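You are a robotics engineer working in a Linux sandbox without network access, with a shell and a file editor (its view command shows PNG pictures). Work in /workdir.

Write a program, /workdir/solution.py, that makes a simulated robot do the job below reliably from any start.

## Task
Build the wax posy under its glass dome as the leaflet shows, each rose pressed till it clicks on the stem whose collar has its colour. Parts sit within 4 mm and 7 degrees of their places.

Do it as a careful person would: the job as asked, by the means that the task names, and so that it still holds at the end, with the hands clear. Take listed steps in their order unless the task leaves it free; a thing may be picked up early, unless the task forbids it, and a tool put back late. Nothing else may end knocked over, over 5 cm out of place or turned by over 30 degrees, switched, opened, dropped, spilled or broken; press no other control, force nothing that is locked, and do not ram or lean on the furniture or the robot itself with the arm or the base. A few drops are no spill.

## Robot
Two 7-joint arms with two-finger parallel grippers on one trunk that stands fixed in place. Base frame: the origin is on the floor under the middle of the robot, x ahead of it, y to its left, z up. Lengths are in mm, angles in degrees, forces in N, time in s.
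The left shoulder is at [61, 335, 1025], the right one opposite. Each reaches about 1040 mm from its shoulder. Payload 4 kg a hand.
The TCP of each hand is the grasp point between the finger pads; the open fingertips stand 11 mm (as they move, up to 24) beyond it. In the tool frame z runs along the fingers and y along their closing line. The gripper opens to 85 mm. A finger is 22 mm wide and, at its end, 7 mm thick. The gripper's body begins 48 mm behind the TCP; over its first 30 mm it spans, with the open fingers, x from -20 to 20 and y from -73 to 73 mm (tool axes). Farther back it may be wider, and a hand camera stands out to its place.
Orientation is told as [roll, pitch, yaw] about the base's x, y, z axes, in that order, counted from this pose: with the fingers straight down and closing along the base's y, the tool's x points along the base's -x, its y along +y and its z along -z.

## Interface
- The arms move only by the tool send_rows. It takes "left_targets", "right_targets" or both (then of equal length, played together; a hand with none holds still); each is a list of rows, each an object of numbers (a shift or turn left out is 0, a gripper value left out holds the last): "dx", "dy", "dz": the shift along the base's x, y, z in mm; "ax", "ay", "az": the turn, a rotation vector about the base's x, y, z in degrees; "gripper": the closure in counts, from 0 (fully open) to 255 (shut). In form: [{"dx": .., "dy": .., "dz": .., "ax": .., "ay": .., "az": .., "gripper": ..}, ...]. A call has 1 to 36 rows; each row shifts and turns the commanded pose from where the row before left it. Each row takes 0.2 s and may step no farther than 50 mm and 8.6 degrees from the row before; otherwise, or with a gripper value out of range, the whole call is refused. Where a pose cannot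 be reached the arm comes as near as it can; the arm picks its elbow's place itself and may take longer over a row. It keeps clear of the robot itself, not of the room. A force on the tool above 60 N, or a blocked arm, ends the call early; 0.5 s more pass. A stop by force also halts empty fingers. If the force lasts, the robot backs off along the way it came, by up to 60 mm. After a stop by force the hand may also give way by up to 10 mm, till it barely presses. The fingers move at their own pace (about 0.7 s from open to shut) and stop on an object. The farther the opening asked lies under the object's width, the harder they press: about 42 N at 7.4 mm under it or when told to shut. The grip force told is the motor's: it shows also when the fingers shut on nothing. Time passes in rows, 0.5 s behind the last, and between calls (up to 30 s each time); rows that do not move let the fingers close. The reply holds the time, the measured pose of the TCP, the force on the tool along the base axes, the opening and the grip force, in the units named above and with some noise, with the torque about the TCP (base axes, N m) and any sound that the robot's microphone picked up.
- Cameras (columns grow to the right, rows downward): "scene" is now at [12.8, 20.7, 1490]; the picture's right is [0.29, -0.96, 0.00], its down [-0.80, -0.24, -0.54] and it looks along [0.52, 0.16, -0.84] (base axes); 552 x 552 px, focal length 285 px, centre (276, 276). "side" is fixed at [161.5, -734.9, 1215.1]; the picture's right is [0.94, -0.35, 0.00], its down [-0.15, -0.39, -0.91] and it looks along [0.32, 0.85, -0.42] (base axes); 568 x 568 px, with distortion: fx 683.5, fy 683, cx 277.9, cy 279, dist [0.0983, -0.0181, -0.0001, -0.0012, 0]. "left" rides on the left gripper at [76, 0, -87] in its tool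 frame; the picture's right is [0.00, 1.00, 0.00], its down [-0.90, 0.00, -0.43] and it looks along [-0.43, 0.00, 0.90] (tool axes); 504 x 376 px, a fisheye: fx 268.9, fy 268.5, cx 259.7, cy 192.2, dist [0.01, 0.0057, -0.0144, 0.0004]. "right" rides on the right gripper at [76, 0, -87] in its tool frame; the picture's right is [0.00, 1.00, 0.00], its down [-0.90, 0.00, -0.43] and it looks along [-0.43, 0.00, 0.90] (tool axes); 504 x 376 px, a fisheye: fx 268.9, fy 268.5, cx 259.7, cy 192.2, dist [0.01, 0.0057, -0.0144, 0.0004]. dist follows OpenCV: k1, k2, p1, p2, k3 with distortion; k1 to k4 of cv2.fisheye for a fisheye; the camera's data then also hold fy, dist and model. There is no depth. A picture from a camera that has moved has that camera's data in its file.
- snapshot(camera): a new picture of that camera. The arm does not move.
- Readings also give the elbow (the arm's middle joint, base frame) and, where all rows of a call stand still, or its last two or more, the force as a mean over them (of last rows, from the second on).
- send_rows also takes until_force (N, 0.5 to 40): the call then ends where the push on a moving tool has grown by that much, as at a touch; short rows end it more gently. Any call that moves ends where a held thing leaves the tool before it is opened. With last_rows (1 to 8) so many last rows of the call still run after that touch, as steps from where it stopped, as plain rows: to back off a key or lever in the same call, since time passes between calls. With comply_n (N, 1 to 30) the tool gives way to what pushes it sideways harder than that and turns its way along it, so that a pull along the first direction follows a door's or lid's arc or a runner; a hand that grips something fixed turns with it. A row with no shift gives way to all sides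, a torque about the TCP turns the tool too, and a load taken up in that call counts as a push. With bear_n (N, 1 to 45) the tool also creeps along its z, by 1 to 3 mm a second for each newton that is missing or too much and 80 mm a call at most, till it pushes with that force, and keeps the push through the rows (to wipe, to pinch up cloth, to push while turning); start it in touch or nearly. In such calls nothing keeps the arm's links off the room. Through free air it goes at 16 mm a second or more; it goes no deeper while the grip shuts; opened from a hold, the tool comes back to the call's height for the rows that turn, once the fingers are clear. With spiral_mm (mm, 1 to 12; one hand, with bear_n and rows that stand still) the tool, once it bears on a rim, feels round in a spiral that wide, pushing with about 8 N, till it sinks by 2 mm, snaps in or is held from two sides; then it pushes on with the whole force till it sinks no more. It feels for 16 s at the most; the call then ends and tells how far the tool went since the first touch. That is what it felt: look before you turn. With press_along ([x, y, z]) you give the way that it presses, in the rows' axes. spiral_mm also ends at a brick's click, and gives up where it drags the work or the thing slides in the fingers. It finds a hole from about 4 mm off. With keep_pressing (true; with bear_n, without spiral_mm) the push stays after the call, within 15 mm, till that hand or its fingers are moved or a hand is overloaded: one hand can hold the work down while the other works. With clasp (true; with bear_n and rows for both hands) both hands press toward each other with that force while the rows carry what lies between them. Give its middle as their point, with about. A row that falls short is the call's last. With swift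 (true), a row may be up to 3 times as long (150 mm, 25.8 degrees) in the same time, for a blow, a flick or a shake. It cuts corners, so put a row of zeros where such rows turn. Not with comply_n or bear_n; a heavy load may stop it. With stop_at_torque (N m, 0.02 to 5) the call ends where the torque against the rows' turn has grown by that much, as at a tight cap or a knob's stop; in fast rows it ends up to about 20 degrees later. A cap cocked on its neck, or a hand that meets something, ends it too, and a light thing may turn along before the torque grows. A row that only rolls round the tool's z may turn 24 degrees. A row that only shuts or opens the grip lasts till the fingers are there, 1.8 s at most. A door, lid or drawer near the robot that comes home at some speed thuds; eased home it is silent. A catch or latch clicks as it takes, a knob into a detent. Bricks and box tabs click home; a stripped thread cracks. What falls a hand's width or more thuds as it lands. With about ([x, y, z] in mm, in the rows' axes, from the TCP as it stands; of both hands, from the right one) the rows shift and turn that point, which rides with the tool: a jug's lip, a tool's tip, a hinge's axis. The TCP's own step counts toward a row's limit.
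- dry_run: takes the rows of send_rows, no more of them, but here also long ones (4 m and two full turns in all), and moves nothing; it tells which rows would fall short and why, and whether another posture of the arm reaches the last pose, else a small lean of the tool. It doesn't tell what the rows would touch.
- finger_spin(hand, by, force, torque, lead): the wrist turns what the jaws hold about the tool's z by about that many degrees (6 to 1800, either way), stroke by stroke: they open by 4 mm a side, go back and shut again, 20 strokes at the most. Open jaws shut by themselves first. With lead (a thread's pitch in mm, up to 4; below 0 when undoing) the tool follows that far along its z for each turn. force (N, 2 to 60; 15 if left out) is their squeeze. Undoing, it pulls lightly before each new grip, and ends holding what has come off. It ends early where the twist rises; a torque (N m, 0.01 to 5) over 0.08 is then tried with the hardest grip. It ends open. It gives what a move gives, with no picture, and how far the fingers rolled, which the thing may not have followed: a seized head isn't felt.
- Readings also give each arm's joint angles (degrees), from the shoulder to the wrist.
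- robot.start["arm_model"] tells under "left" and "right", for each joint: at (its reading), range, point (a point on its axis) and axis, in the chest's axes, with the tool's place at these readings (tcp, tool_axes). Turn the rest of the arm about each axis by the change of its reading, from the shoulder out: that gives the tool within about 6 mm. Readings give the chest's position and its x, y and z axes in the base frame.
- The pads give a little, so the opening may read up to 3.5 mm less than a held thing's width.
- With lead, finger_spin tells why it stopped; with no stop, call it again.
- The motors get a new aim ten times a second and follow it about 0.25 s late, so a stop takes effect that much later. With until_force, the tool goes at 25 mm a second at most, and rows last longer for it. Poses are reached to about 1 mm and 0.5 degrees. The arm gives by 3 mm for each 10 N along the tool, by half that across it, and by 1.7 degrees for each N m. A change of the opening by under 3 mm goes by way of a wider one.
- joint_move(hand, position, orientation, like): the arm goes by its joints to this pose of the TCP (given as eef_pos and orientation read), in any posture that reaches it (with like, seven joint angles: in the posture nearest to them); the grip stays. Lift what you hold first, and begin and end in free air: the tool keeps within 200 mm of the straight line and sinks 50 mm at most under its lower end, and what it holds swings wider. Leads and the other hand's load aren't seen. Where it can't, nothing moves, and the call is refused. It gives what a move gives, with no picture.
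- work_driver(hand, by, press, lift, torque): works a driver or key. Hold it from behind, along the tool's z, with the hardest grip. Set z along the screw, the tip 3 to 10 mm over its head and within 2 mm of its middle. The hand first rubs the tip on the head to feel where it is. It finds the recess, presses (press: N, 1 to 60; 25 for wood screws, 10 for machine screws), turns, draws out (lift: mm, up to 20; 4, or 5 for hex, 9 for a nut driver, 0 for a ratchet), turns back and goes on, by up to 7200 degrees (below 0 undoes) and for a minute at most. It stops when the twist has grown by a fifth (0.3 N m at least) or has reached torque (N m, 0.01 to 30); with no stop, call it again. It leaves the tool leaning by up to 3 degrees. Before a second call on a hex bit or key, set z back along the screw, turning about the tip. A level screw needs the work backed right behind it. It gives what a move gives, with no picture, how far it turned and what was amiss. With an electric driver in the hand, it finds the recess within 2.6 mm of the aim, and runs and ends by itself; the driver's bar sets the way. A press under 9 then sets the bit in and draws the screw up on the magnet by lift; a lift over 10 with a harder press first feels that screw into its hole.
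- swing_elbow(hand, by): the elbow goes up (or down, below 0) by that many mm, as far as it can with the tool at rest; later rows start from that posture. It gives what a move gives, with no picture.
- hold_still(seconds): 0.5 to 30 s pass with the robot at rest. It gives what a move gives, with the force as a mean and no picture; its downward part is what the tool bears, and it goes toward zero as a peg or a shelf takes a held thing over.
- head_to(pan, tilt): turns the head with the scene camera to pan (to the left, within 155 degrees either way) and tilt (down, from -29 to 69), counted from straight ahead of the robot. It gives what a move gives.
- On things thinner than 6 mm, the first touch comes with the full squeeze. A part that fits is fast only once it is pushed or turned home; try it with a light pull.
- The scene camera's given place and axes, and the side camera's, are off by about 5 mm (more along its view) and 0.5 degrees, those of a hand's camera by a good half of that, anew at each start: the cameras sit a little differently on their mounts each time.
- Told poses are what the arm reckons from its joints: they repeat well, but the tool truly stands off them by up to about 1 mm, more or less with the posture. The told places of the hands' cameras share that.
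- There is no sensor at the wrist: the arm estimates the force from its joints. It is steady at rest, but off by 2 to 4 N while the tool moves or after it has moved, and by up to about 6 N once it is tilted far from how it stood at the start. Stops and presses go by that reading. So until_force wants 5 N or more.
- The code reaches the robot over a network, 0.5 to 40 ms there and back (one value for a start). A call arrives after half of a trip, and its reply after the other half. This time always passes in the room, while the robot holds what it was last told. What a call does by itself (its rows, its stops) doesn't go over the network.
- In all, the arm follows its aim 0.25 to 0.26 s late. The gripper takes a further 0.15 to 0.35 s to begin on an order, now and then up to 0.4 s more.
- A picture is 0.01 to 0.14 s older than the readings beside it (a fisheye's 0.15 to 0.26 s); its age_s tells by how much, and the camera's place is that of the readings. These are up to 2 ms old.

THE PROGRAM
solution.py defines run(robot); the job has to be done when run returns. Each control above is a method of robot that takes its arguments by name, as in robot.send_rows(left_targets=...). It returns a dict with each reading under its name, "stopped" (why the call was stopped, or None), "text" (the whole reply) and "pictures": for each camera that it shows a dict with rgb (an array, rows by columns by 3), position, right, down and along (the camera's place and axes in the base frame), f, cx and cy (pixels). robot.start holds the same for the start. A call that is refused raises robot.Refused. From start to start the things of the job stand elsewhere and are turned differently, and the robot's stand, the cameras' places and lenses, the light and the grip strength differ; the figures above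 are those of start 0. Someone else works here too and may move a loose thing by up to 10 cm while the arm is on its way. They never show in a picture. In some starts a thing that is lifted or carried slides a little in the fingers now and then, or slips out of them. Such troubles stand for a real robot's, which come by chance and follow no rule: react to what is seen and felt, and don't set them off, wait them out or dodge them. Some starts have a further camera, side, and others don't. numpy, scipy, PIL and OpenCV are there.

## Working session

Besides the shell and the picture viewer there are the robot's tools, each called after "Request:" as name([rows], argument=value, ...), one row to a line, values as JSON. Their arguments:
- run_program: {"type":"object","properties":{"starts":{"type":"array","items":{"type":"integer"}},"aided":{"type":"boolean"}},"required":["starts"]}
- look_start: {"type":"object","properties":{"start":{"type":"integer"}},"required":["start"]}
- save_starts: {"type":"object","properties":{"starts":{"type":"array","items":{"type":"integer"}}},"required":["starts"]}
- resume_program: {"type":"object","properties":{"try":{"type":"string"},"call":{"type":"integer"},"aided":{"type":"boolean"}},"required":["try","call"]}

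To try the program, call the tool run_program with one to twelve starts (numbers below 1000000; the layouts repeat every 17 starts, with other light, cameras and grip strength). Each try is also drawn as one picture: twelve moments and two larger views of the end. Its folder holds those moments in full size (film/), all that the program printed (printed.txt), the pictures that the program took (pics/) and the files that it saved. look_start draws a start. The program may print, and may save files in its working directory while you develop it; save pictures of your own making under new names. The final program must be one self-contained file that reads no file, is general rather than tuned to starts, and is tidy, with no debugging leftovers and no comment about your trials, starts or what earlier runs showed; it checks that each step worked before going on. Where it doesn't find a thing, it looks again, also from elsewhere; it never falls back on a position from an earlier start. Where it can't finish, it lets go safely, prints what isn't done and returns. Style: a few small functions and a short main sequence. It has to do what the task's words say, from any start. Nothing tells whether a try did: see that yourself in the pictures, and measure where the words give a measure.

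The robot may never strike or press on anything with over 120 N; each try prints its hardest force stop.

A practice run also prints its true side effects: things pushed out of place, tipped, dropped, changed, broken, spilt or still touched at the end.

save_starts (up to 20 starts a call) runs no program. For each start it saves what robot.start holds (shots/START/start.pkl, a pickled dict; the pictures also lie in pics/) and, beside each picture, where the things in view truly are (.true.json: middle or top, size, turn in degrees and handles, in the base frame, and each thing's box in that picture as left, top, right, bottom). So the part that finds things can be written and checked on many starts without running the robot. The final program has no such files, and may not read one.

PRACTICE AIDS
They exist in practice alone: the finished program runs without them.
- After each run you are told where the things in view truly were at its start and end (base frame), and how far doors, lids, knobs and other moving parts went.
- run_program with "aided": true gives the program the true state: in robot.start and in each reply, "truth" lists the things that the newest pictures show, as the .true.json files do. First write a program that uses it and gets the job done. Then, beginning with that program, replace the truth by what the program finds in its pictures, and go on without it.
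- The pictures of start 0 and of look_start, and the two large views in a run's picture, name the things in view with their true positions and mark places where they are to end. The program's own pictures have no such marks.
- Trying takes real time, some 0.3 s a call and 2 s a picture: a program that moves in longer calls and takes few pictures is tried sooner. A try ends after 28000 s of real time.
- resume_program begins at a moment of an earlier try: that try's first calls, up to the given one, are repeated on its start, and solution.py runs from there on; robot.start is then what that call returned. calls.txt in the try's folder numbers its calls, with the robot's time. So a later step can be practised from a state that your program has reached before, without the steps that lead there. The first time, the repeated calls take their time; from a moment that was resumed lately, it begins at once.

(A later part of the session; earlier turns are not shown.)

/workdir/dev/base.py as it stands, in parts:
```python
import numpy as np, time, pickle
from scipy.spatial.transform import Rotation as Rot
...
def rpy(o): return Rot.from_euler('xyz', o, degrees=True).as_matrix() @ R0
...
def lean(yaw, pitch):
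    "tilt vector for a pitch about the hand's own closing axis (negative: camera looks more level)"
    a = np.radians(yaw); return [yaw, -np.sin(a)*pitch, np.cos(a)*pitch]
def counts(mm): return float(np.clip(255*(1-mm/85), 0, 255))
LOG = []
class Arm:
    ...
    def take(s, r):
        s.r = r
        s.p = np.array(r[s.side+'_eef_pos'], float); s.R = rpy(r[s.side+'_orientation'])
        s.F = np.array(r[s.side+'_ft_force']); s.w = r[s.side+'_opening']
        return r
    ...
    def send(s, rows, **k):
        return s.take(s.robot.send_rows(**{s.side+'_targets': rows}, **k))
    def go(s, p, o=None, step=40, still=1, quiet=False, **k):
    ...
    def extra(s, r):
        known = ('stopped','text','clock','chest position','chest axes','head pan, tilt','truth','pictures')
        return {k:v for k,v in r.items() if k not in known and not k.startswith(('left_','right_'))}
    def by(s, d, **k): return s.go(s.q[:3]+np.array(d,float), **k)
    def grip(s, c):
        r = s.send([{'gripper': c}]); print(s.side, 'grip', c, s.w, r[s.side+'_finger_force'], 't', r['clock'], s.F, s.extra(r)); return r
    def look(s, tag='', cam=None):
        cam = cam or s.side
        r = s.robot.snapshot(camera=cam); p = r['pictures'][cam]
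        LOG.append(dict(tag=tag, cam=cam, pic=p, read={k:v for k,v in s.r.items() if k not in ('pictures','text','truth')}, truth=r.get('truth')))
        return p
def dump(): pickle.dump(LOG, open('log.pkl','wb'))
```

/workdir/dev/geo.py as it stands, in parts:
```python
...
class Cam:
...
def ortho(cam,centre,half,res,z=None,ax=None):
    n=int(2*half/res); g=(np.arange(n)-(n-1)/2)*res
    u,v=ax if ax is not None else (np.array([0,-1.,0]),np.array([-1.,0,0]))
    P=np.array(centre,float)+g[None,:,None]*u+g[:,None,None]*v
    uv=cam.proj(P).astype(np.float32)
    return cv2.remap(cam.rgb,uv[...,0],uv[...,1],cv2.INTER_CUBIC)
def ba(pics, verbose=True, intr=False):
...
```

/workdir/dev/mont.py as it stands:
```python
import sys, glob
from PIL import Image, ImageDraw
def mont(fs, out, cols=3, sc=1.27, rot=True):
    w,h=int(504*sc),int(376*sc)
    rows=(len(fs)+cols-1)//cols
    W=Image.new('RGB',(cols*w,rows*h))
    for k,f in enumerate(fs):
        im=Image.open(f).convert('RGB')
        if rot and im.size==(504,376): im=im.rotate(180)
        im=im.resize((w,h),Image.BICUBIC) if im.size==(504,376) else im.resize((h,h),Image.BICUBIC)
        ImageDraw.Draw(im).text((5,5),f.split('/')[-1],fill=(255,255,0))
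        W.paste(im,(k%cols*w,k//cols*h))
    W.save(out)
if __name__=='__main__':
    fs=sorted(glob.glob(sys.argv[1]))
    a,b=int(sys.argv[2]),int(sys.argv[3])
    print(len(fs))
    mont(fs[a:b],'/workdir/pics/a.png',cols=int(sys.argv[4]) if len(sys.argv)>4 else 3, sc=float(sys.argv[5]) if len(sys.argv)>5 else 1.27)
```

View /workdir/pics/a.png

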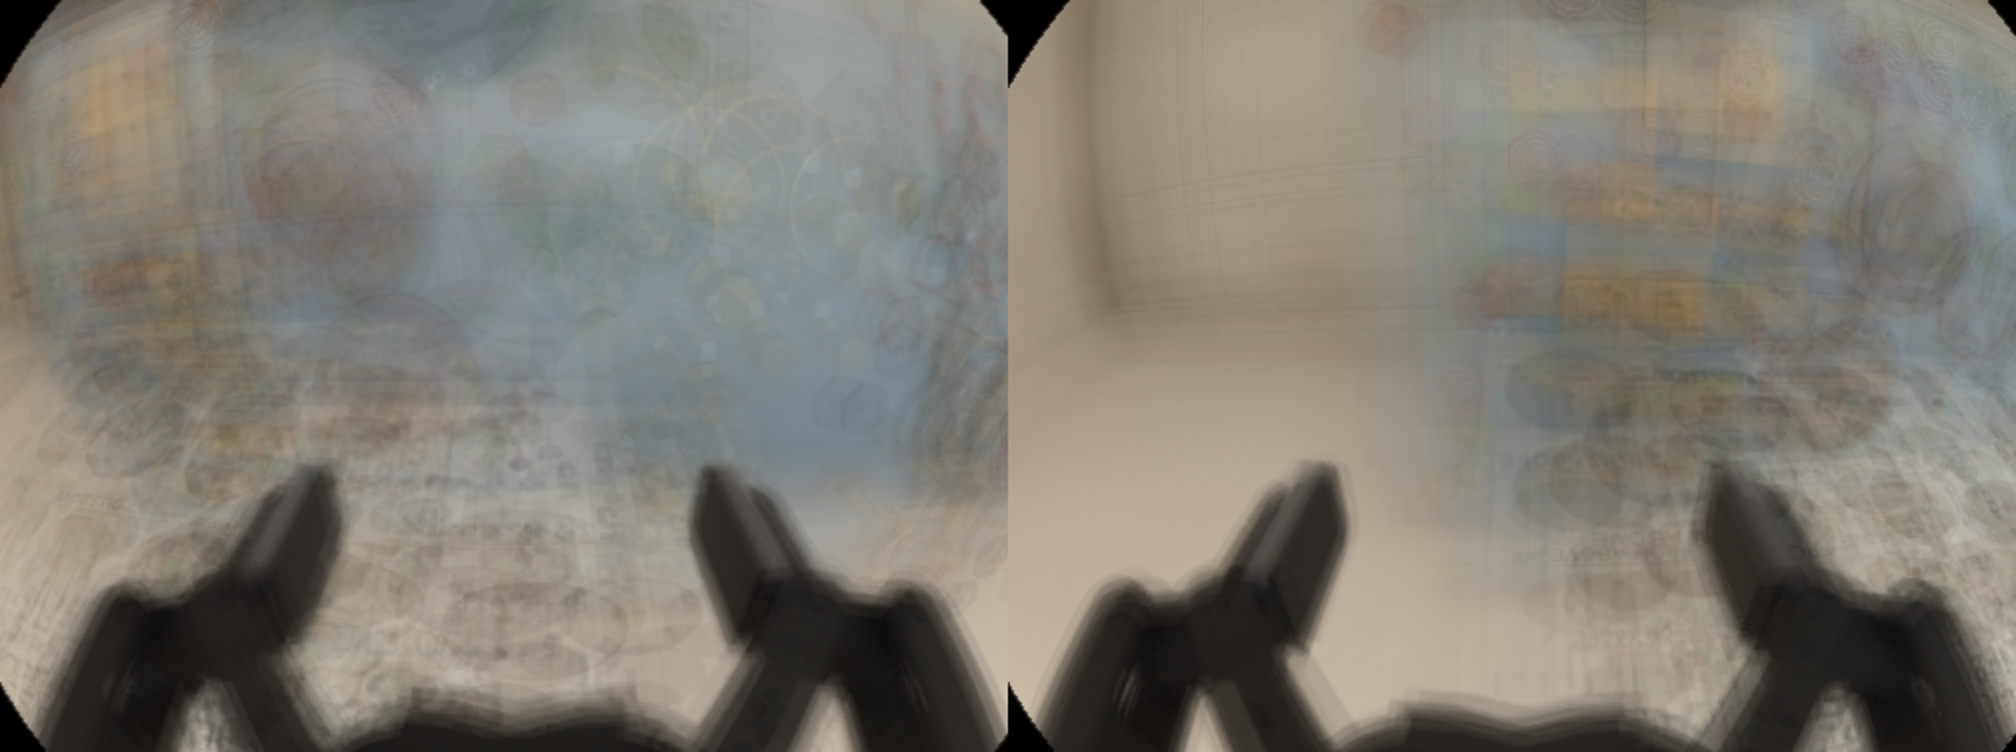

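```bash
cd /workdir; cat > dev/t1.py <<'EOF'
import sys; sys.path.insert(0,'dev')
from geo import *
from base import rpy
np.set_printoptions(suppress=True,linewidth=200)
L=pickle.load(open('runs/004_start1/log.pkl','rb'))
sel=[l for l in L if l['tag']=='cal']+[L[12],L[18]]
a=np.radians(25.5); A=np.array([[0,-np.cos(a),-np.sin(a)],[1,0,0],[0,-np.sin(a),np.cos(a)]])
pics=[]
for l in sel:
    c=Cam(l['pic']); R=rpy(l['read']['right_orientation']); p=np.array(l['read']['right_eef_pos'])
    q=dict(l['pic']); q['position']=p+R@[76.3,0,-85.5]; M=R@A; q['right'],q['down'],q['along']=M.T
    pics.append(q)
    print(p, l['read']['right_orientation'], (c.p-q['position']).round(2), Rot.from_matrix(c.A@M.T).as_rotvec(degrees=True).round(2), l['read']['chest position'], l['read']['chest axes'][0], l['read']['right_joint angles'])
ba(pics)
EOF
python3 dev/t1.py
```

```text
[379.8 -39.7 900.5] [0.1, 0.0, 0.1] [ 0.6  -0.32 -0.1 ] [-0.09  0.   -0.01] [-0.0, 0.2, 1024.9] [1.0, 0.0, 0.0] [10.6, 34.6, -47.8, 100.8, 29.7, 57.9, 110.4]
[379.5 -39.7 900.3] [0.0, -0.1, 59.9] [ 0.54 -0.46 -0.17] [-0.05 -0.01 -0.03] [-0.0, 0.2, 1024.9] [1.0, 0.0, 0.0] [3.4, 41.8, -63.3, 100.7, 41.4, 64.2, 159.6]
[379.2 -40.4 899.7] [-0.1, -0.1, 105.9] [ 0.4  -0.03  0.03] [-0.11 -0.09  0.05] [-0.0, 0.2, 1024.9] [1.0, 0.0, 0.0] [6.4, 86.3, -119.1, 101.0, 80.0, 117.5, 175.1]
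[378.1 -40.4 900. ] [-0.2, 0.0, 106.4] [ 0.34 -0.22 -0.2 ] [-0.09 -0.05  0.07] [-0.0, 0.2, 1024.9] [1.0, 0.0, 0.0] [6.5, 86.1, -119.0, 101.2, 79.8, 117.5, 175.4]
[377.1 -39.9 900. ] [-0.2, 0.0, 106.5] [ 0.02  0.04 -0.1 ] [-0.09 -0.01 -0.03] [-0.0, 0.2, 1024.9] [1.0, 0.0, 0.0] [6.6, 86.1, -119.0, 101.3, 79.7, 117.4, 175.1]
[377.3 -39.9 899.9] [-18.7, -16.8, 49.4] [-0.52 -0.31 -0.18] [-0.09 -0.01  0.05] [-0.0, 0.2, 1024.9] [1.0, 0.0, 0.0] [7.9, 63.5, -95.5, 118.4, 84.2, 96.9, 100.7]
[376.8 -40.4 899.8] [14.7, 13.5, 48.6] [ 0.52  0.12 -0.13] [-0.11 -0.04  0.07] [-0.0, 0.2, 1024.9] [1.0, 0.0, 0.0] [-0.6, 77.1, -100.1, 85.4, 57.4, 101.3, 135.7]
[377.2 -40.5 980.2] [-0.2, 0.1, 46.8] [ 0.05  0.11 -0.13] [-0.13 -0.04  0.01] [-0.0, 0.2, 1024.9] [1.0, 0.0, 0.0] [-0.6, 59.7, -100.7, 92.9, 59.0, 97.9, 129.4]
[376.8  39.7 899.6] [-0.2, 0.2, 46.8] [0.04 0.1  0.03] [-0.07 -0.03  0.03] [-0.0, 0.2, 1024.9] [1.0, 0.0, 0.0] [11.3, 67.0, -91.4, 89.2, 67.0, 91.8, 125.7]
[377.  -40.9 899.9] [-18.8, -16.8, -40.7] [-0.26  0.62 -0.33] [-0.06  0.    0.05] [-0.0, 0.2, 1024.9] [1.0, 0.0, 0.0] [21.0, 56.7, -66.0, 82.9, 51.8, 99.3, 45.3]
[376.7  -0.6 899.4] [18.5, 17.0, -40.5] [ 0.18 -0.26 -0.05] [-0.08  0.01  0.08] [-0.0, 0.2, 1024.9] [1.0, 0.0, 0.0] [-15.6, 58.0, -87.0, 113.1, 62.1, 50.7, 43.3]
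[327.1 -40.8 900.2] [-0.1, -0.1, -43.3] [ 0.24  0.26 -0.07] [-0.09 -0.04  0.01] [-0.0, 0.2, 1024.9] [1.0, 0.0, 0.0] [0.8, 49.5, -80.7, 107.5, 52.1, 72.0, 38.1]
[376.8 169.3 849.7] [-0.3, 0.0, -43.4] [ 0.13 -0.35  0.3 ] [-0.06 -0.01  0.08] [-0.0, 0.2, 1024.9] [1.0, 0.0, 0.0] [31.5, 64.9, -66.6, 67.8, 57.3, 80.3, 45.6]
[ 396.6 -151.2 1051.2] [56.4, 38.0, -21.9] [-0.08 -0.89 -0.76] [-0.07 -0.01  0.02] [-0.0, 0.2, 1024.9] [1.0, 0.0, 0.0] [-56.6, 86.8, -118.7, 117.0, 44.9, 55.3, 75.5]
matches 5553 inl 3201 rms 0.482 mad 0.718 x [ 0.46  0.36 -0.38  0.11  0.14 -0.09] sd [0.1  0.14 0.13 0.02 0.02 0.02]
```

```bash
cd /workdir; sed -i 's/if r\[.stopped.\] or np.linalg.norm(err) > 4: s.sync()/if r["stopped"] or np.linalg.norm(err) > 4 or np.linalg.norm(ang) > 2: s.sync()/' dev/base.py
sed -i "s/^import numpy as np, time, pickle/import numpy as np, time, pickle\nnp.set_printoptions(suppress=True, linewidth=200)/" dev/base.py
sed -i "s/if k not in known and not k.startswith(('left_','right_'))}/if k not in known and not k.startswith(('left_','right_')) and 'allow a turn' not in k}/" dev/base.py
cat dev/base.py > solution.py; cat >> solution.py <<'EOF'
def run(robot):
    t0=time.time()
    L, R = Arm(robot,'left'), Arm(robot,'right')
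    L.go([350, 450, 1100],[30,0,0],quiet=True)
    R.go([330,73,900],[0,0,0],quiet=True)
    R.go([330,73,800],[0,0,0],still=0,quiet=True); R.look('step')
    for i in range(3):
        R.take(robot.hold_still(seconds=0.5)); R.look('step')
    for d in [(1,0,0)]*4+[(0,1,0)]*4+[(0,10,0),(0,-10,0),(-10,0,0),(10,0,0)]:
        R.by(d,still=1,quiet=True); R.look('step'); LOG[-1]['q']=R.q.copy()
    for yaw in (-45,-90,-135,-180,-225,-270):
        R.go([309,73,810],[yaw,0,0],still=2); R.look('holder')
    R.go([309,73,810],lean(-270,25),still=2); R.look('holder')
    R.go([309,73,810],lean(-180,25),still=2); R.look('holder')
    R.go([309,73,810],lean(-90,25),still=2); R.look('holder')
    R.go([400,73,900],lean(-90,0))
    R.go([400,-150,1050],lean(-270,0))
    R.go([400,-150,1050],lean(-270,-64.5))
    L.go([400,150,1000],lean(0,0))
    R.send([{}]); R.look('hand')
    L.go([400,150,1000],lean(90,0)); R.send([{}]); R.look('hand')
    L.go([400,0,1000],lean(90,0)); R.send([{}]); R.look('hand')
    L.grip(170); R.send([{}]); R.look('hand')
    L.grip(255); R.send([{}]); R.look('hand')
    L.go([400,0,1000],lean(180,0)); R.send([{}]); R.look('hand')
    dump(); print('wall',time.time()-t0)
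EOF
```

```text
(no output)
```

Request:
run_program(starts=[1])

```text
start 1: the program ran to its end; ended at 69 s after 73 calls; force stops 0; side effects: none; picture: runs/005_start1/film.png
truly, at the start (base frame, mm): green stem holder middle [309.0, 73.0, 756.0], turned 164.0 degrees; short stem middle [460.0, -67.0, 771.0], turned -91.0 degrees; medium stem middle [459.0, -147.0, 777.0], turned -91.0 degrees; long stem middle [460.0, -107.0, 784.0], turned -91.0 degrees; tall stem middle [458.0, -187.0, 798.0], turned -91.0 degrees; wax leaf middle [414.0, -246.0, 743.0], turned 17.0 degrees; wax leaf middle [417.0, 215.0, 743.0], turned 20.0 degrees; wax leaf middle [528.0, -27.0, 743.0], turned -8.0 degrees; glass dome middle [431.0, 387.0, 831.0], turned -145.0 degrees; yellow wax rose middle [632.0, -255.0, 757.0], turned -63.0 degrees; red wax rose middle [317.0, -23.0, 757.0], turned 163.0 degrees; pink wax rose middle [330.0, -249.0, 757.0], turned -52.0 degrees; white wax rose middle [490.0, 259.0, 757.0], turned -36.0 degrees; stem rest middle [459.0, -127.0, 752.0], turned -91.0 degrees; rose rest middle [350.0, -140.0, 749.0], turned -90.0 degrees; leaflet middle [632.0, 9.0, 888.0], turned -87.0 degrees
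truly, at the end (base frame, mm): green stem holder middle [309.0, 73.0, 756.0], turned 164.0 degrees; short stem middle [460.0, -67.0, 771.0], turned -91.0 degrees; medium stem middle [459.0, -147.0, 777.0], turned -91.0 degrees; long stem middle [460.0, -107.0, 784.0], turned -91.0 degrees; tall stem middle [458.0, -187.0, 798.0], turned -91.0 degrees; wax leaf middle [414.0, -246.0, 743.0], turned 17.0 degrees; wax leaf middle [417.0, 215.0, 743.0], turned 20.0 degrees; wax leaf middle [528.0, -27.0, 743.0], turned -8.0 degrees; glass dome middle [431.0, 387.0, 831.0], turned -145.0 degrees; yellow wax rose middle [632.0, -255.0, 757.0], turned -63.0 degrees; red wax rose middle [317.0, -23.0, 757.0], turned 163.0 degrees; pink wax rose middle [330.0, -249.0, 757.0], turned -52.0 degrees; white wax rose middle [490.0, 259.0, 757.0], turned -36.0 degrees; walnut base middle [450.0, 50.0, 753.0], turned -90.0 degrees; leaflet middle [632.0, 9.0, 888.0], turned -87.0 degrees; stem rest middle [459.0, -127.0, 752.0], turned -91.0 degrees
. 810. -45.   0.   0.] err [-0.3  0.1  0.5] [-0.1  0.1 -0.1] None t 22.4 F [-0.9 -0.9  0.3] j [ 40  43 -29  98  27  46  53] {}
right go [309.  73. 810. -90.   0.   0.] err [-0.7  0.3  0.4] [-0.1 -0.1 -0.1] None t 24.5 F [-2.8 -3.2  1. ] j [ 47  40 -17  99  16  44  18] {}
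right go [ 309.   73.  810. -135.    0.    0.] err [-0.3 -0.2  0.3] [-0.1 -0.1 -0.1] None t 26.7 F [-2.9 -1.4  1.2] j [ 55  39  -5  99   5  42 -17] {}
right go [ 309.   73.  810. -180.    0.    0.] err [-0.8 -0.3  0.3] [0. 0. 0.] None t 28.9 F [-1.7 -0.3  2. ] j [ 63  39   7 100  -7  42 -52] {}
right go [ 309.   73.  810. -225.    0.    0.] err [-0.9 -0.8 -0.5] [-0.1 -0.1 -0. ] None t 31.0 F [-1.6  0.4  1.8] j [ 71  39  20 100 -18  44 -88] {}
right go [ 309.   73.  810. -270.    0.    0.] err [-0.9 -0.4 -0.4] [-0.   0.1 -0. ] None t 33.2 F [-0.9 -0.3  0.6] j [  78   41   31  100  -28   46 -123] {}
right go [ 309.   73.  810. -270.  -25.   -0.] err [-0.2  0.1  0.2] [-0.  -0.  -0.1] None t 34.9 F [-1.4 -0.2 -0.5] j [  83   57   37   74  -17   78 -138] {}
right go [ 309.   73.  810. -180.    0.  -25.] err [-1.3 -1.   0.1] [-0.1  0.  -0. ] None t 38.5 F [-1.6 -2.2  0.6] j [ 93  40  28 112  15  25 -85] {}
right go [309.  73. 810. -90.  25.   0.] err [-0.9  0.1  0.1] [0.2 0.  0.1] None t 42.0 F [-0.7 -2.5  3.3] j [ 22  40 -37 120  42   9   2] {}
right go [400.  73. 900. -90.   0.   0.] err [-0.6  0.1  0.4] [ 0.1  0.1 -0.1] None t 43.8 F [-2.1  1.8  1.7] j [ 35  40 -26  82  18  63  26] {}
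right go [ 400. -150. 1050. -270.   -0.   -0.] err [-0.3 -0.9 -0.6] [ 0.1  0.3 -0.1] None t 49.1 F [-1.   0.   0.3] j [  38   11   13   94   -3   76 -115] {}
right go [ 400.  -150.  1050.  -270.    64.5    0. ] err [-0.4 -0.7 -0.9] [ 0.3  0.1 -0. ] None t 51.7 F [-0.1 -2.5  2.9] j [ -1  21  20 119 -64  88 -36] {}
left go [ 400.  150. 1000.    0.   -0.    0.] err [ 0.1 -0.4 -0.2] [0.  0.  0.2] None t 54.2 F [-0.2  0.7 -1.4] j [  2  16 -32  99   9  67 142] {}
left go [ 400.  150. 1000.   90.   -0.    0.] err [ 0.5 -0.1  0. ] [0. 0. 0.] None t 58.1 F [-0.3  0.1 -0.3] j [ 14  14 -17 100   4  67  58] {}
left go [ 400.    0. 1000.   90.   -0.    0.] err [ 0.7 -0.1  0.5] [ 0.   0.  -0.1] None t 60.4 F [ 0.4  0.1 -0.2] j [ 31  26 -19  83   9  72  38] {}
left grip 170 28.8 0.0 t 62.6 [ 0.5  0.5 -0.2] {}
left grip 255 0.0 24.9 t 64.7 [ 0.3  0.5 -0.3] {}
left go [ 400.    0. 1000.  180.   -0.   -0.] err [ 0.8 -0.1  0.2] [0.  0.  0.1] None t 68.6 F [ 0.5 -1.  -0.8] j [ 44  25   0  83   0  72 -44] {}
wall 61.178040742874146
```

```bash
cd /workdir; cat > dev/t1.py <<'EOF'
import sys; sys.path.insert(0,'dev')
from geo import *
from base import rpy
np.set_printoptions(suppress=True,linewidth=200)
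L=pickle.load(open('runs/005_start1/log.pkl','rb'))
S=[l for l in L if l['tag']=='step']
c0=Cam(S[3]['pic'])
def orth(c): return ortho(c,[309,73,746],55,0.3).astype(np.float32)[...,2]
o0=orth(c0)
for l in S:
    c=Cam(l['pic']); R=rpy(l['read']['right_orientation']); p=np.array(l['read']['right_eef_pos'])
    o=orth(c); w=np.eye(2,3,dtype=np.float32); _,w=cv2.findTransformECC(o0,o,w,cv2.MOTION_TRANSLATION)
    print(l.get('q',[0]*3)[:3], p, l['read']['right_orientation'], (c.p-R@[76.3,0,-85.5]).round(2), Rot.from_matrix(c.A@c0.A.T).as_rotvec(degrees=True).round(2), 'apparent shift x,y', (-w[::-1,2]*0.3).round(2))
EOF
python3 dev/t1.py;  python3 dev/mont.py 'runs/005_start1/pics/*right.png' 26 32 3 1.27
```

```text
[0, 0, 0] [329.8  72.9 799.1] [0.0, 0.1, 0.1] [329.75  72.73 799.07] [-0.08  0.03  0.05] apparent shift x,y [-1.21  0.89]
[0, 0, 0] [329.9  72.9 799.9] [0.1, 0.0, 0.0] [330.1   72.55 799.9 ] [ 0.01 -0.01 -0.  ] apparent shift x,y [ 0.08 -0.02]
[0, 0, 0] [329.9  72.9 799.8] [0.1, 0.0, 0.0] [330.    72.55 799.8 ] [0. 0. 0.] apparent shift x,y [ 0.01 -0.01]
[0, 0, 0] [329.9  72.9 799.8] [0.1, 0.0, 0.0] [330.    72.55 799.8 ] [0. 0. 0.] apparent shift x,y [0. 0.]
[331.  73. 800.] [330.8  73.1 799.8] [0.1, 0.1, 0.0] [330.85  72.95 799.37] [-0.   -0.02 -0.02] apparent shift x,y [-0.17  0.11]
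[332.  73. 800.] [331.9  73.2 799.5] [0.1, 0.1, 0.0] [332.05  73.25 799.67] [-0.01 -0.01 -0.01] apparent shift x,y [0.15 0.17]
[333.  73. 800.] [333.1  72.4 799.6] [0.1, 0.0, 0.0] [333.2   72.35 799.6 ] [ 0.02 -0.01 -0.03] apparent shift x,y [-0.09  0.15]
[334.  73. 800.] [334.1  72.8 799.6] [0.1, 0.1, 0.0] [334.05  72.65 799.27] [-0.01 -0.02 -0.01] apparent shift x,y [-0.04  0.11]
[334.  74. 800.] [333.7  73.7 799.4] [0.1, 0.0, 0.0] [334.    73.75 799.6 ] [-0. -0.  0.] apparent shift x,y [0.2  0.18]
[334.  75. 800.] [333.5  75.  799.8] [0.1, 0.0, 0.1] [333.7   75.08 799.9 ] [-0.01 -0.03  0.03] apparent shift x,y [0.1  0.17]
[334.  76. 800.] [333.1  75.8 799.6] [0.0, 0.1, 0.0] [333.25  75.5  799.57] [-0.    0.01  0.  ] apparent shift x,y [ 0.11 -0.06]
[334.  77. 800.] [333.9  77.  799.4] [0.0, 0.1, 0.0] [333.95  76.8  799.37] [-0.02 -0.   -0.01] apparent shift x,y [0.12 0.12]
[334.  87. 800.] [333.4  86.7 799.7] [0.0, 0.0, 0.0] [333.7  86.4 799.6] [-0.02 -0.01 -0.  ] apparent shift x,y [-0.22 -0.15]
[334.  77. 800.] [333.8  76.4 800.4] [0.1, 0.0, 0.0] [334.1   76.25 800.2 ] [ 0.02 -0.02 -0.03] apparent shift x,y [ 0.55 -0.35]
[324.  77. 800.] [324.4  76.3 800. ] [0.1, 0.0, 0.0] [324.6   76.45 800.1 ] [-0.02 -0.05  0.01] apparent shift x,y [0.24 0.08]
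[334.  77. 800.] [333.7  76.5 800.1] [0.0, 0.1, 0.0] [333.95  76.5  799.87] [-0.03  0.04 -0.02] apparent shift x,y [0.13 0.25]
32
```

View /workdir/pics/a.png

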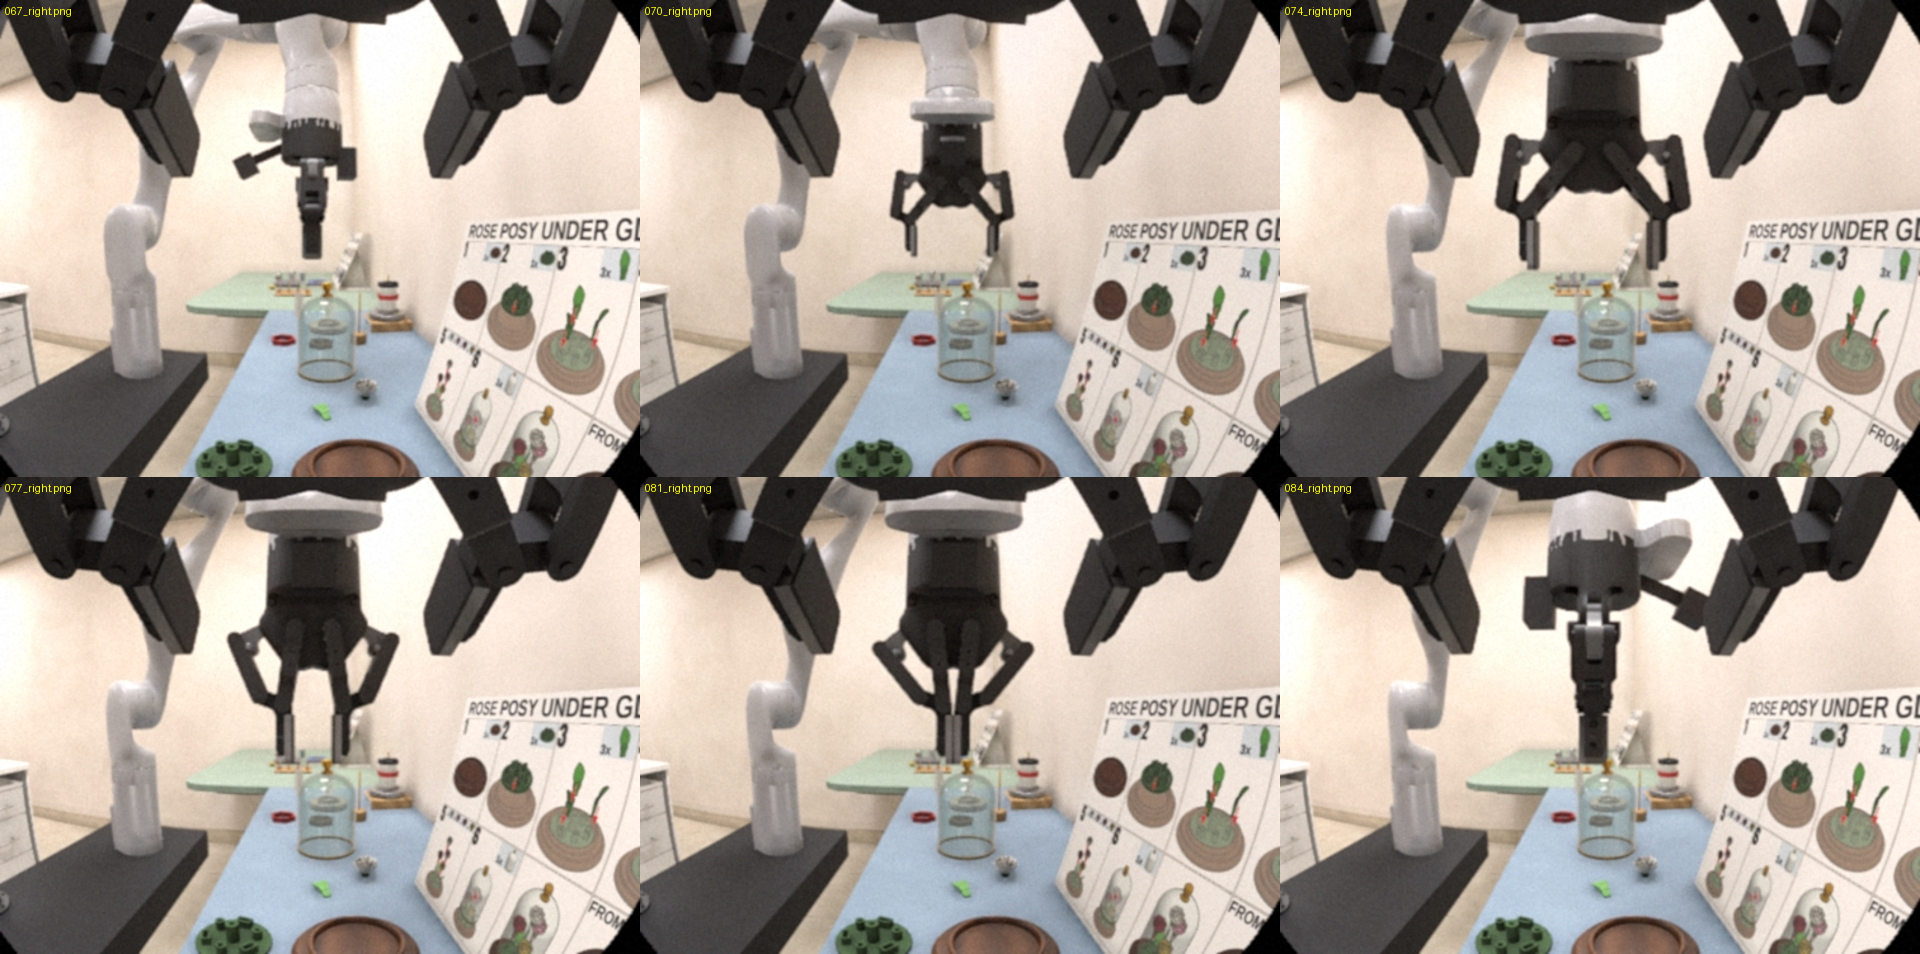

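```bash
cd /workdir; cat >> dev/geo.py <<'EOF'
def grid(img,res,step=10,col=(255,255,0)):
    img=np.ascontiguousarray(img); n=img.shape[0]; c=(n-1)/2; o=img.copy()
    k=int(c*res/step)
    for i in range(-k,k+1):
        x=int(round(c+i*step/res))
        cv2.line(o,(x,0),(x,n),col,1); cv2.line(o,(0,x),(n,x),col,1)
    img=cv2.addWeighted(img,0.75,o,0.25,0)
    for i in range(-k,k+1):
        x=int(round(c+i*step/res))
        cv2.putText(img,str(i*step),(x-8,12),0,0.35,(255,0,0)); cv2.putText(img,str(i*step),(0,x+3),0,0.35,(255,0,0))
    return img
def save(ims,cols=3,name='/workdir/pics/a.png'):
    h=max(i.shape[0] for i in ims); w=max(i.shape[1] for i in ims); rows=(len(ims)+cols-1)//cols
    W=np.zeros((rows*h,cols*w,3),np.uint8)
    for k,i in enumerate(ims):
        if i.ndim==2: i=np.dstack([i]*3)
        W[k//cols*h:k//cols*h+i.shape[0],k%cols*w:k%cols*w+i.shape[1]]=np.clip(i,0,255)
    cv2.imwrite(name,W[...,::-1])
def gam(i,g=0.6): return (255*(i/255.)**g).astype(np.uint8)
EOF
cat > dev/t1.py <<'EOF'
import sys; sys.path.insert(0,'dev')
from geo import *
from base import rpy
np.set_printoptions(suppress=True,linewidth=200)
L=pickle.load(open('runs/005_start1/log.pkl','rb'))
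L4=pickle.load(open('runs/004_start1/log.pkl','rb'))
H=[l for l in L if l['tag']=='holder']
x=ba([l['pic'] for l in H]+[l['pic'] for l in L4 if l['tag']=='cal'])
S=[l for l in L if l['tag']=='hand']
ims=[]
for i in (0,2,3,5):
    l=S[i]; p=np.array(l['read']['left_eef_pos'])
    ims.append(grid(gam(ortho(Cam(l['pic'],x),p+[0,0,80],130,0.3,ax=(np.array([1.,0,0]),np.array([0,0,-1.])))),0.3))
save(ims,2)
EOF
python3 dev/t1.py
```

```text
matches 8180 inl 3507 rms 0.506 mad 4.772 x [ 0.69 -0.27  1.37  0.15  0.1  -0.08] sd [0.05 0.1  0.13 0.02 0.01 0.02]
```

View /workdir/pics/a.png

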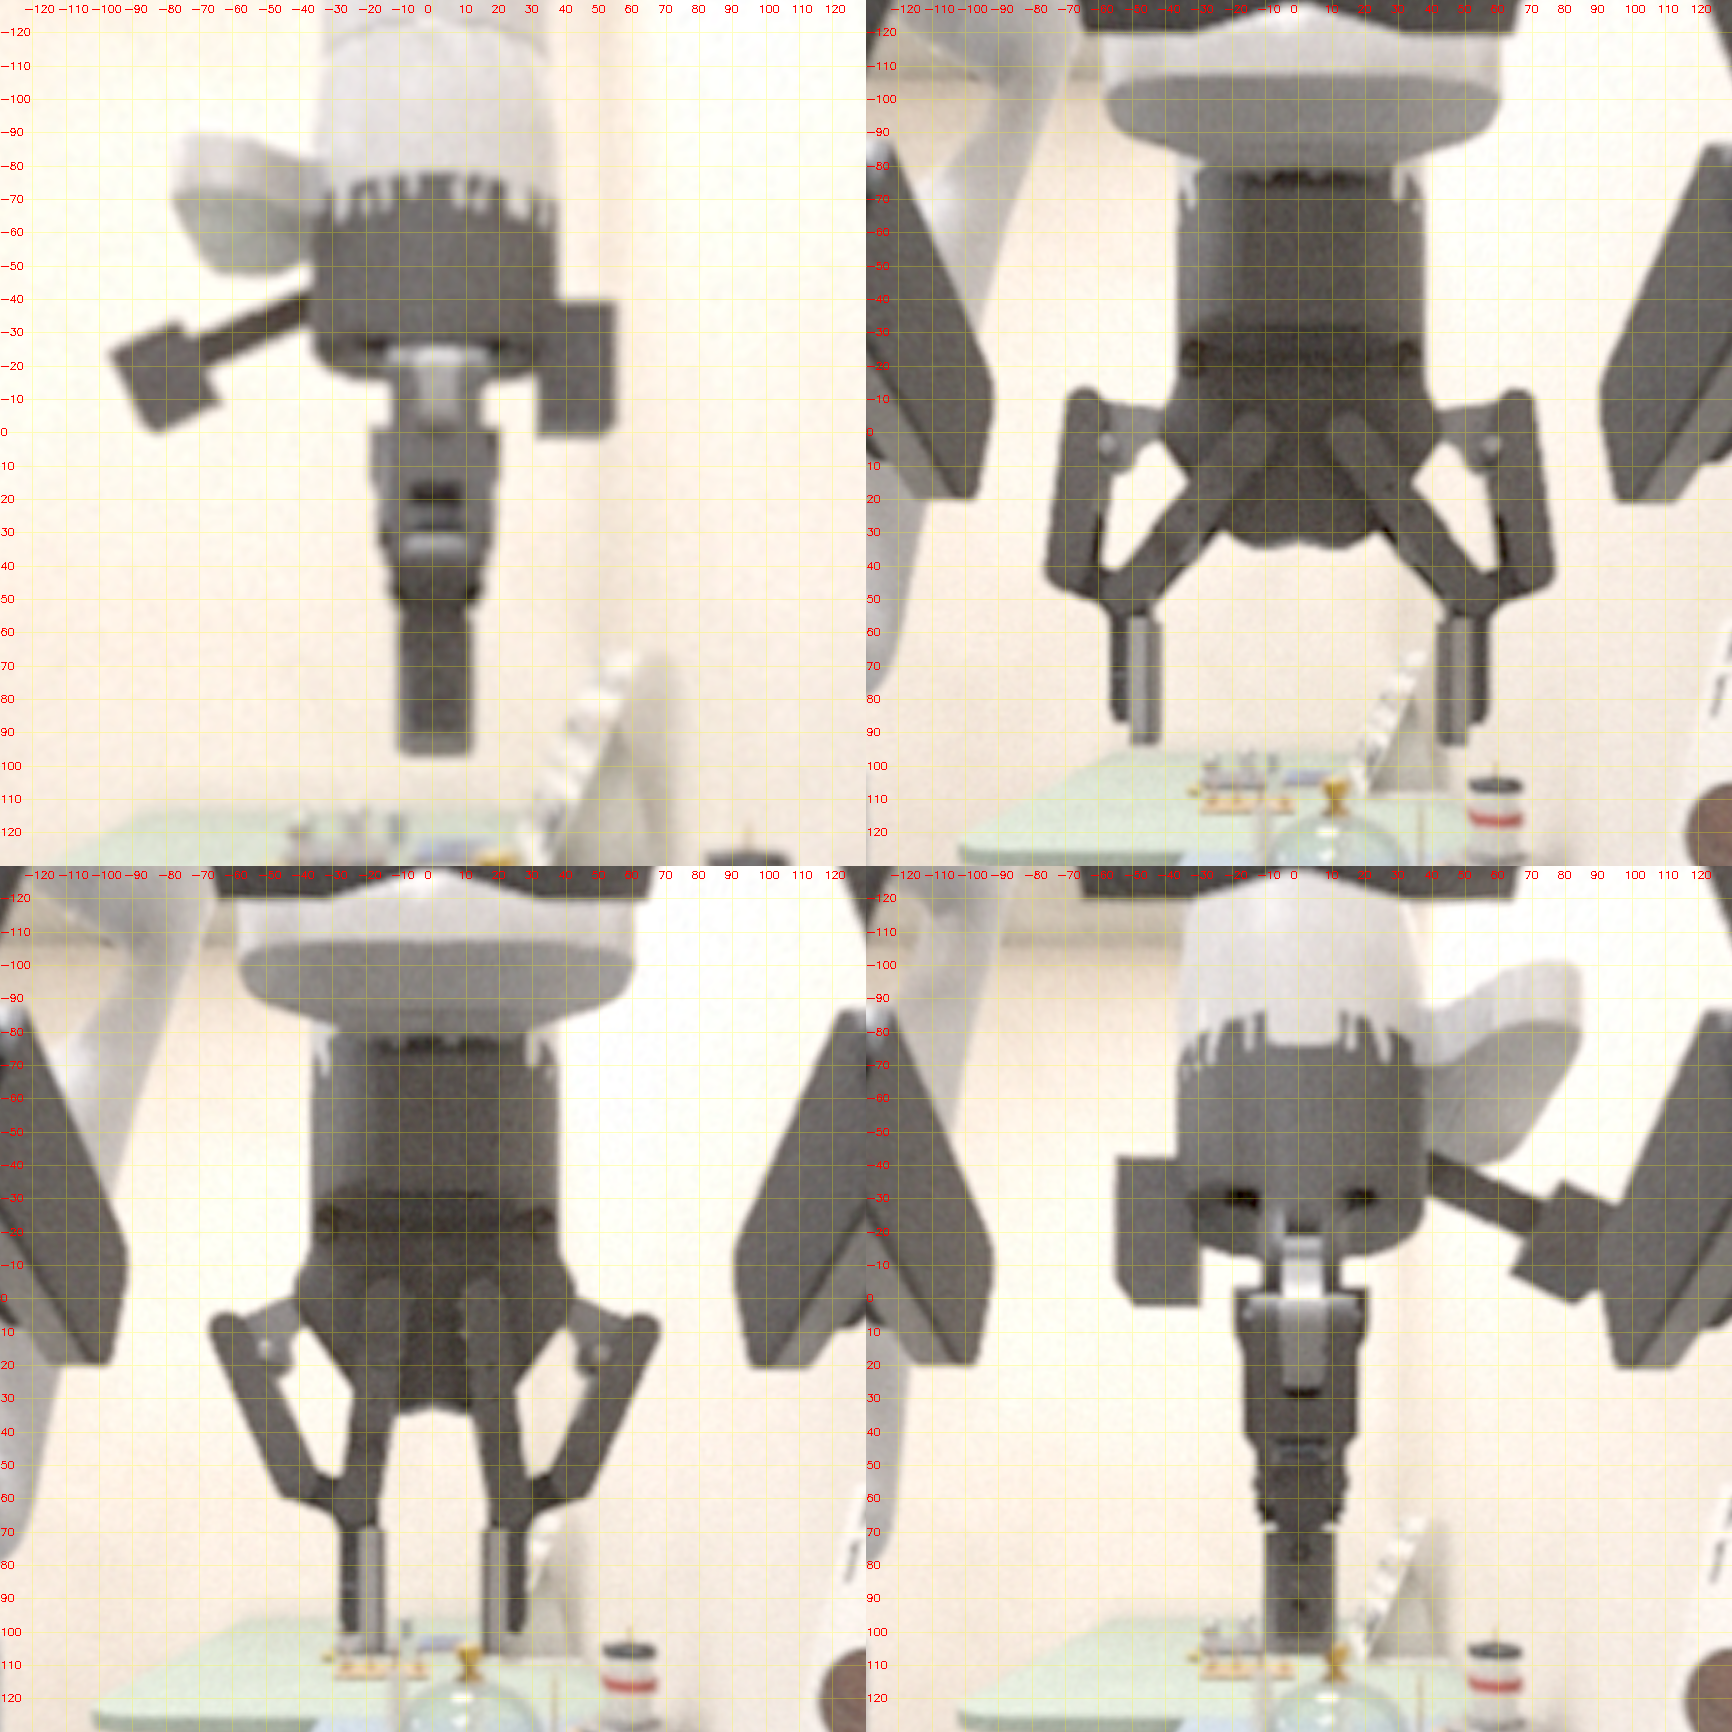

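```bash
cd /workdir; cat > dev/t1.py <<'EOF'
import sys; sys.path.insert(0,'dev')
from geo import *
np.set_printoptions(suppress=True,linewidth=200)
L=pickle.load(open('runs/005_start1/log.pkl','rb'))
H=[l for l in L if l['tag']=='holder']+[l for l in L if l['tag']=='step'][3:4]
x=np.array([0.69,-0.27,1.37,0.15,0.1,-0.08])
C=[Cam(l['pic'],x) for l in H]
ims=[]
for z in (745,752,756,760,772):
    o=np.array([ortho(c,[309,73,z],50,0.16) for c in C]).astype(float)
    ims.append(grid(np.clip(np.median(o,0)*1.8,0,255).astype(np.uint8),0.16))
ims.append(grid(np.clip(ortho(C[3],[309,73,756],50,0.16)*1.8,0,255).astype(np.uint8),0.16))
save(ims,3)
EOF
python3 dev/t1.py
```

```text
(no output)
```

View /workdir/pics/a.png

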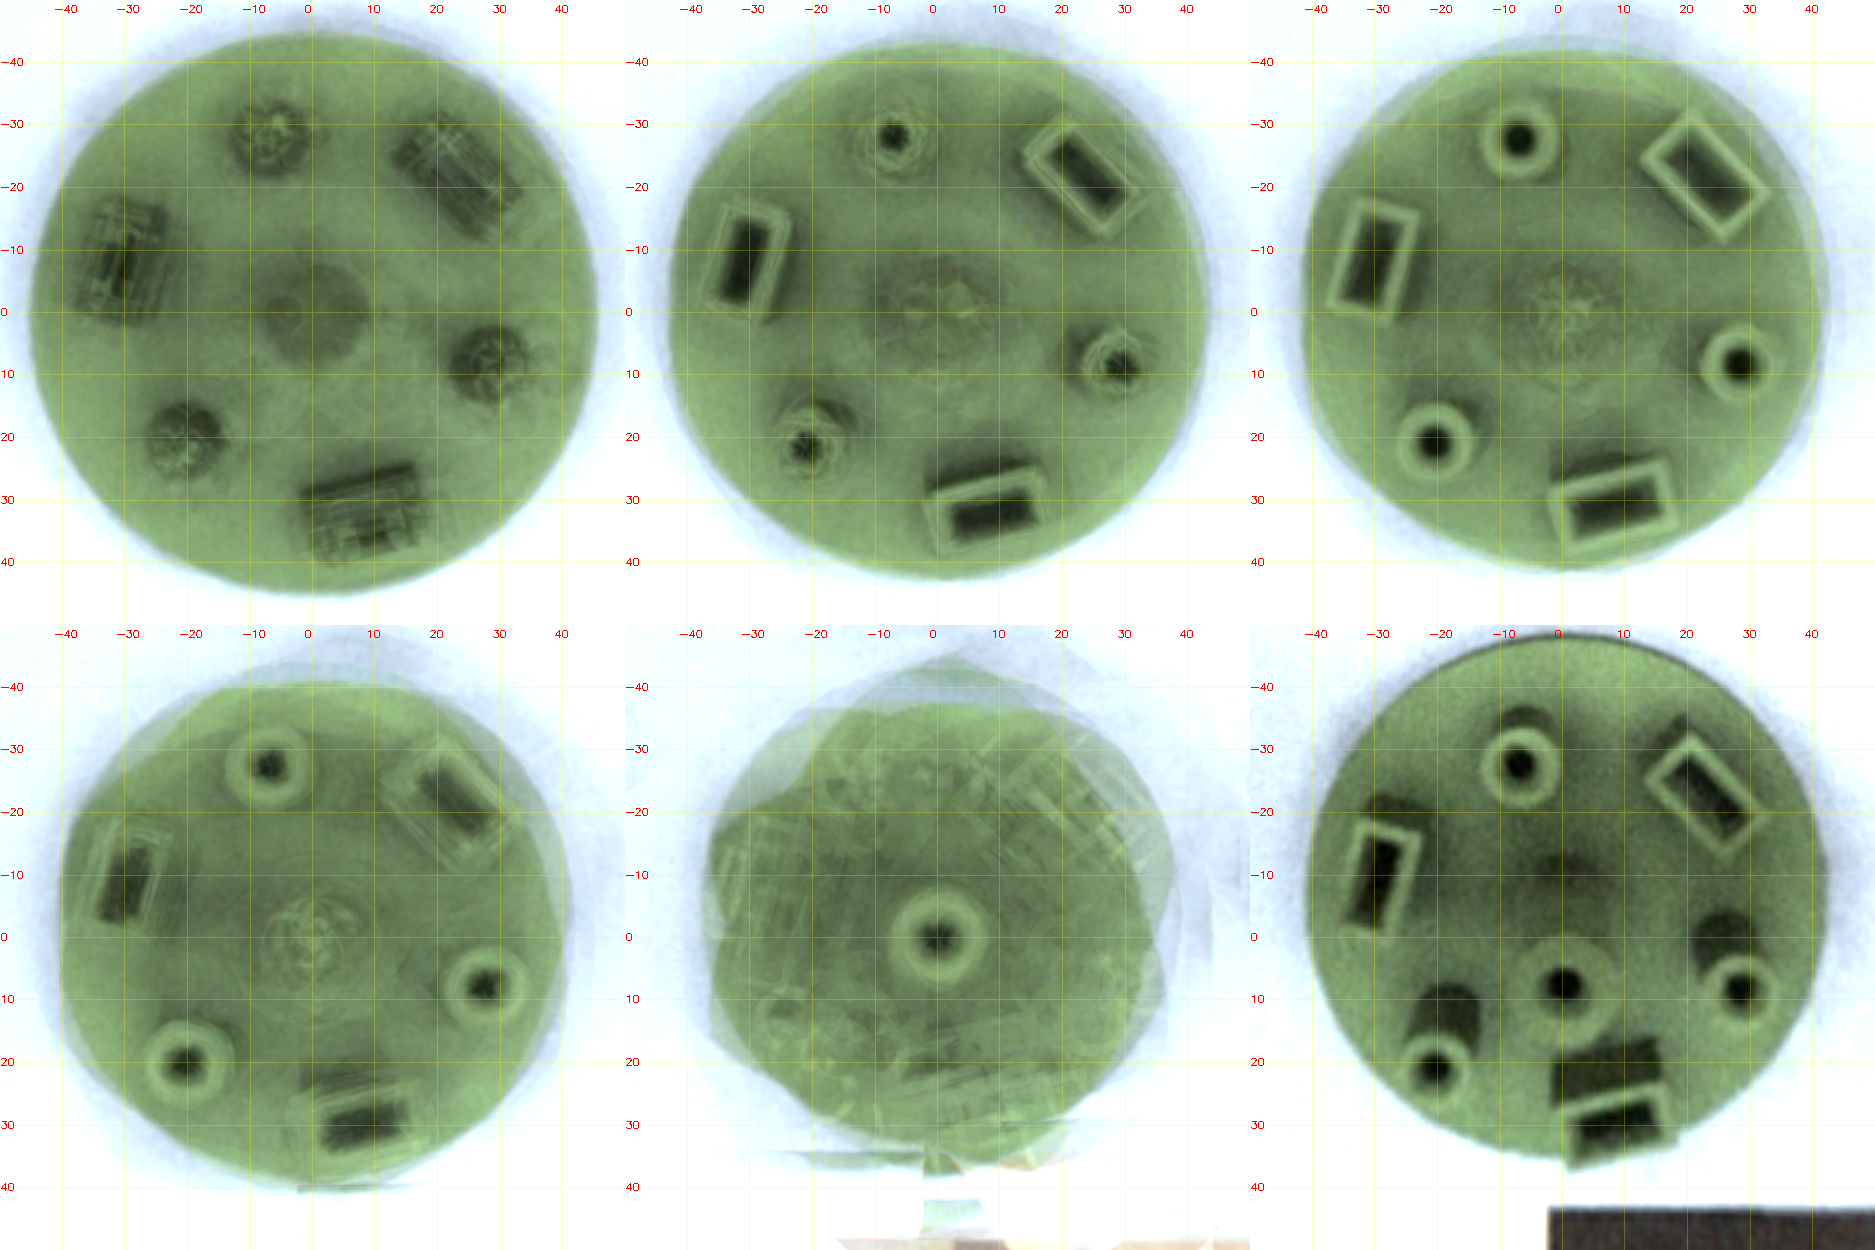

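```bash
cd /workdir; cat dev/base.py > solution.py; cat >> solution.py <<'EOF'
def run(robot):
    t0=time.time()
    L, R = Arm(robot,'left'), Arm(robot,'right')
    def park(): R.go([330,-420,1000],lean(-90,0),quiet=True)
    def watch(): R.go([330,-150,950],lean(-90,90),still=3)
    def show(tag, z, yaws, y=-140):
        L.go([L.q[0],L.q[1],1060],quiet=True)
        L.go([330,y,z+30],lean(yaws[0],0),quiet=True)
        for yaw in yaws:
            L.go([330,y,z],lean(yaw,0),still=3); L.look(tag,'right')
        L.look(tag+'_own')
        L.by([0,0,30],quiet=True)
    park(); watch()
    # holder
    L.go([309,73,900],lean(74,0),quiet=True); L.grip(counts(26)); L.go([309,73,783],still=2); L.grip(255)
    show('holder',1075,[90],-110)
    L.go([450,50,1000],lean(60,0),quiet=True)
    L.go([450,50,815],still=3); L.look('place')
    L.go([450,50,790],until_force=8,step=5); L.grip(counts(26)); L.by([0,0,40],still=3); L.look('placed')
    # leaf
    h=np.array([np.cos(np.radians(110)),np.sin(np.radians(110)),0]); c=np.array([417,215,0.])
    L.go([417,215,900],lean(110,0),quiet=True); L.grip(counts(36))
    for yaw in (20,110,200,290):
        L.go(c+[0,0,775],lean(yaw,0),still=3,quiet=True); L.look('leaf_table')
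    L.go(c+h*14+[0,0,775],lean(290,0),quiet=True)
    L.go(c+h*14+[0,0,764.5],still=2); L.grip(255)
    show('leaf',1050,[180,135,90,45])
    L.go([330,-100,1080],lean(90,0),quiet=True)
    L.go([330,-140,1055],lean(90,-45),still=3); L.look('leaf','right')
    L.go([330,-100,1080],lean(90,0),quiet=True)
    L.go(c+h*14+[0,0,900],lean(290,0),quiet=True); L.go(c+h*14+[0,0,765],quiet=True); L.grip(counts(36)); L.by([0,0,100],quiet=True)
    # rose
    L.go([317,-23,900],lean(90,0),quiet=True); L.grip(counts(52)); L.go([317,-23,782],still=2); L.look('rose_pre'); L.grip(counts(33))
    show('rose',1062,[180,90])
    L.go([330,-100,1080],lean(90,0),quiet=True)
    L.go([330,-140,1055],lean(90,50),still=3); L.look('rose','right')
    L.go([330,-100,1080],lean(90,0),quiet=True)
    L.go([317,-23,900],lean(90,0),quiet=True); L.go([317,-23,782.5],quiet=True); L.grip(counts(52)); L.by([0,0,100],quiet=True)
    # stem
    park()
    L.go([460,-67,900],lean(90,0),quiet=True); L.grip(counts(20)); L.go([460,-67,802],still=3); L.look('stem_pre'); L.grip(255)
    L.by([0,0,150]); L.go([400,50,1000],quiet=True); watch()
    show('stem',1065,[180,90])
    dump(); print('wall',time.time()-t0)
EOF
```

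```text
(no output)
```

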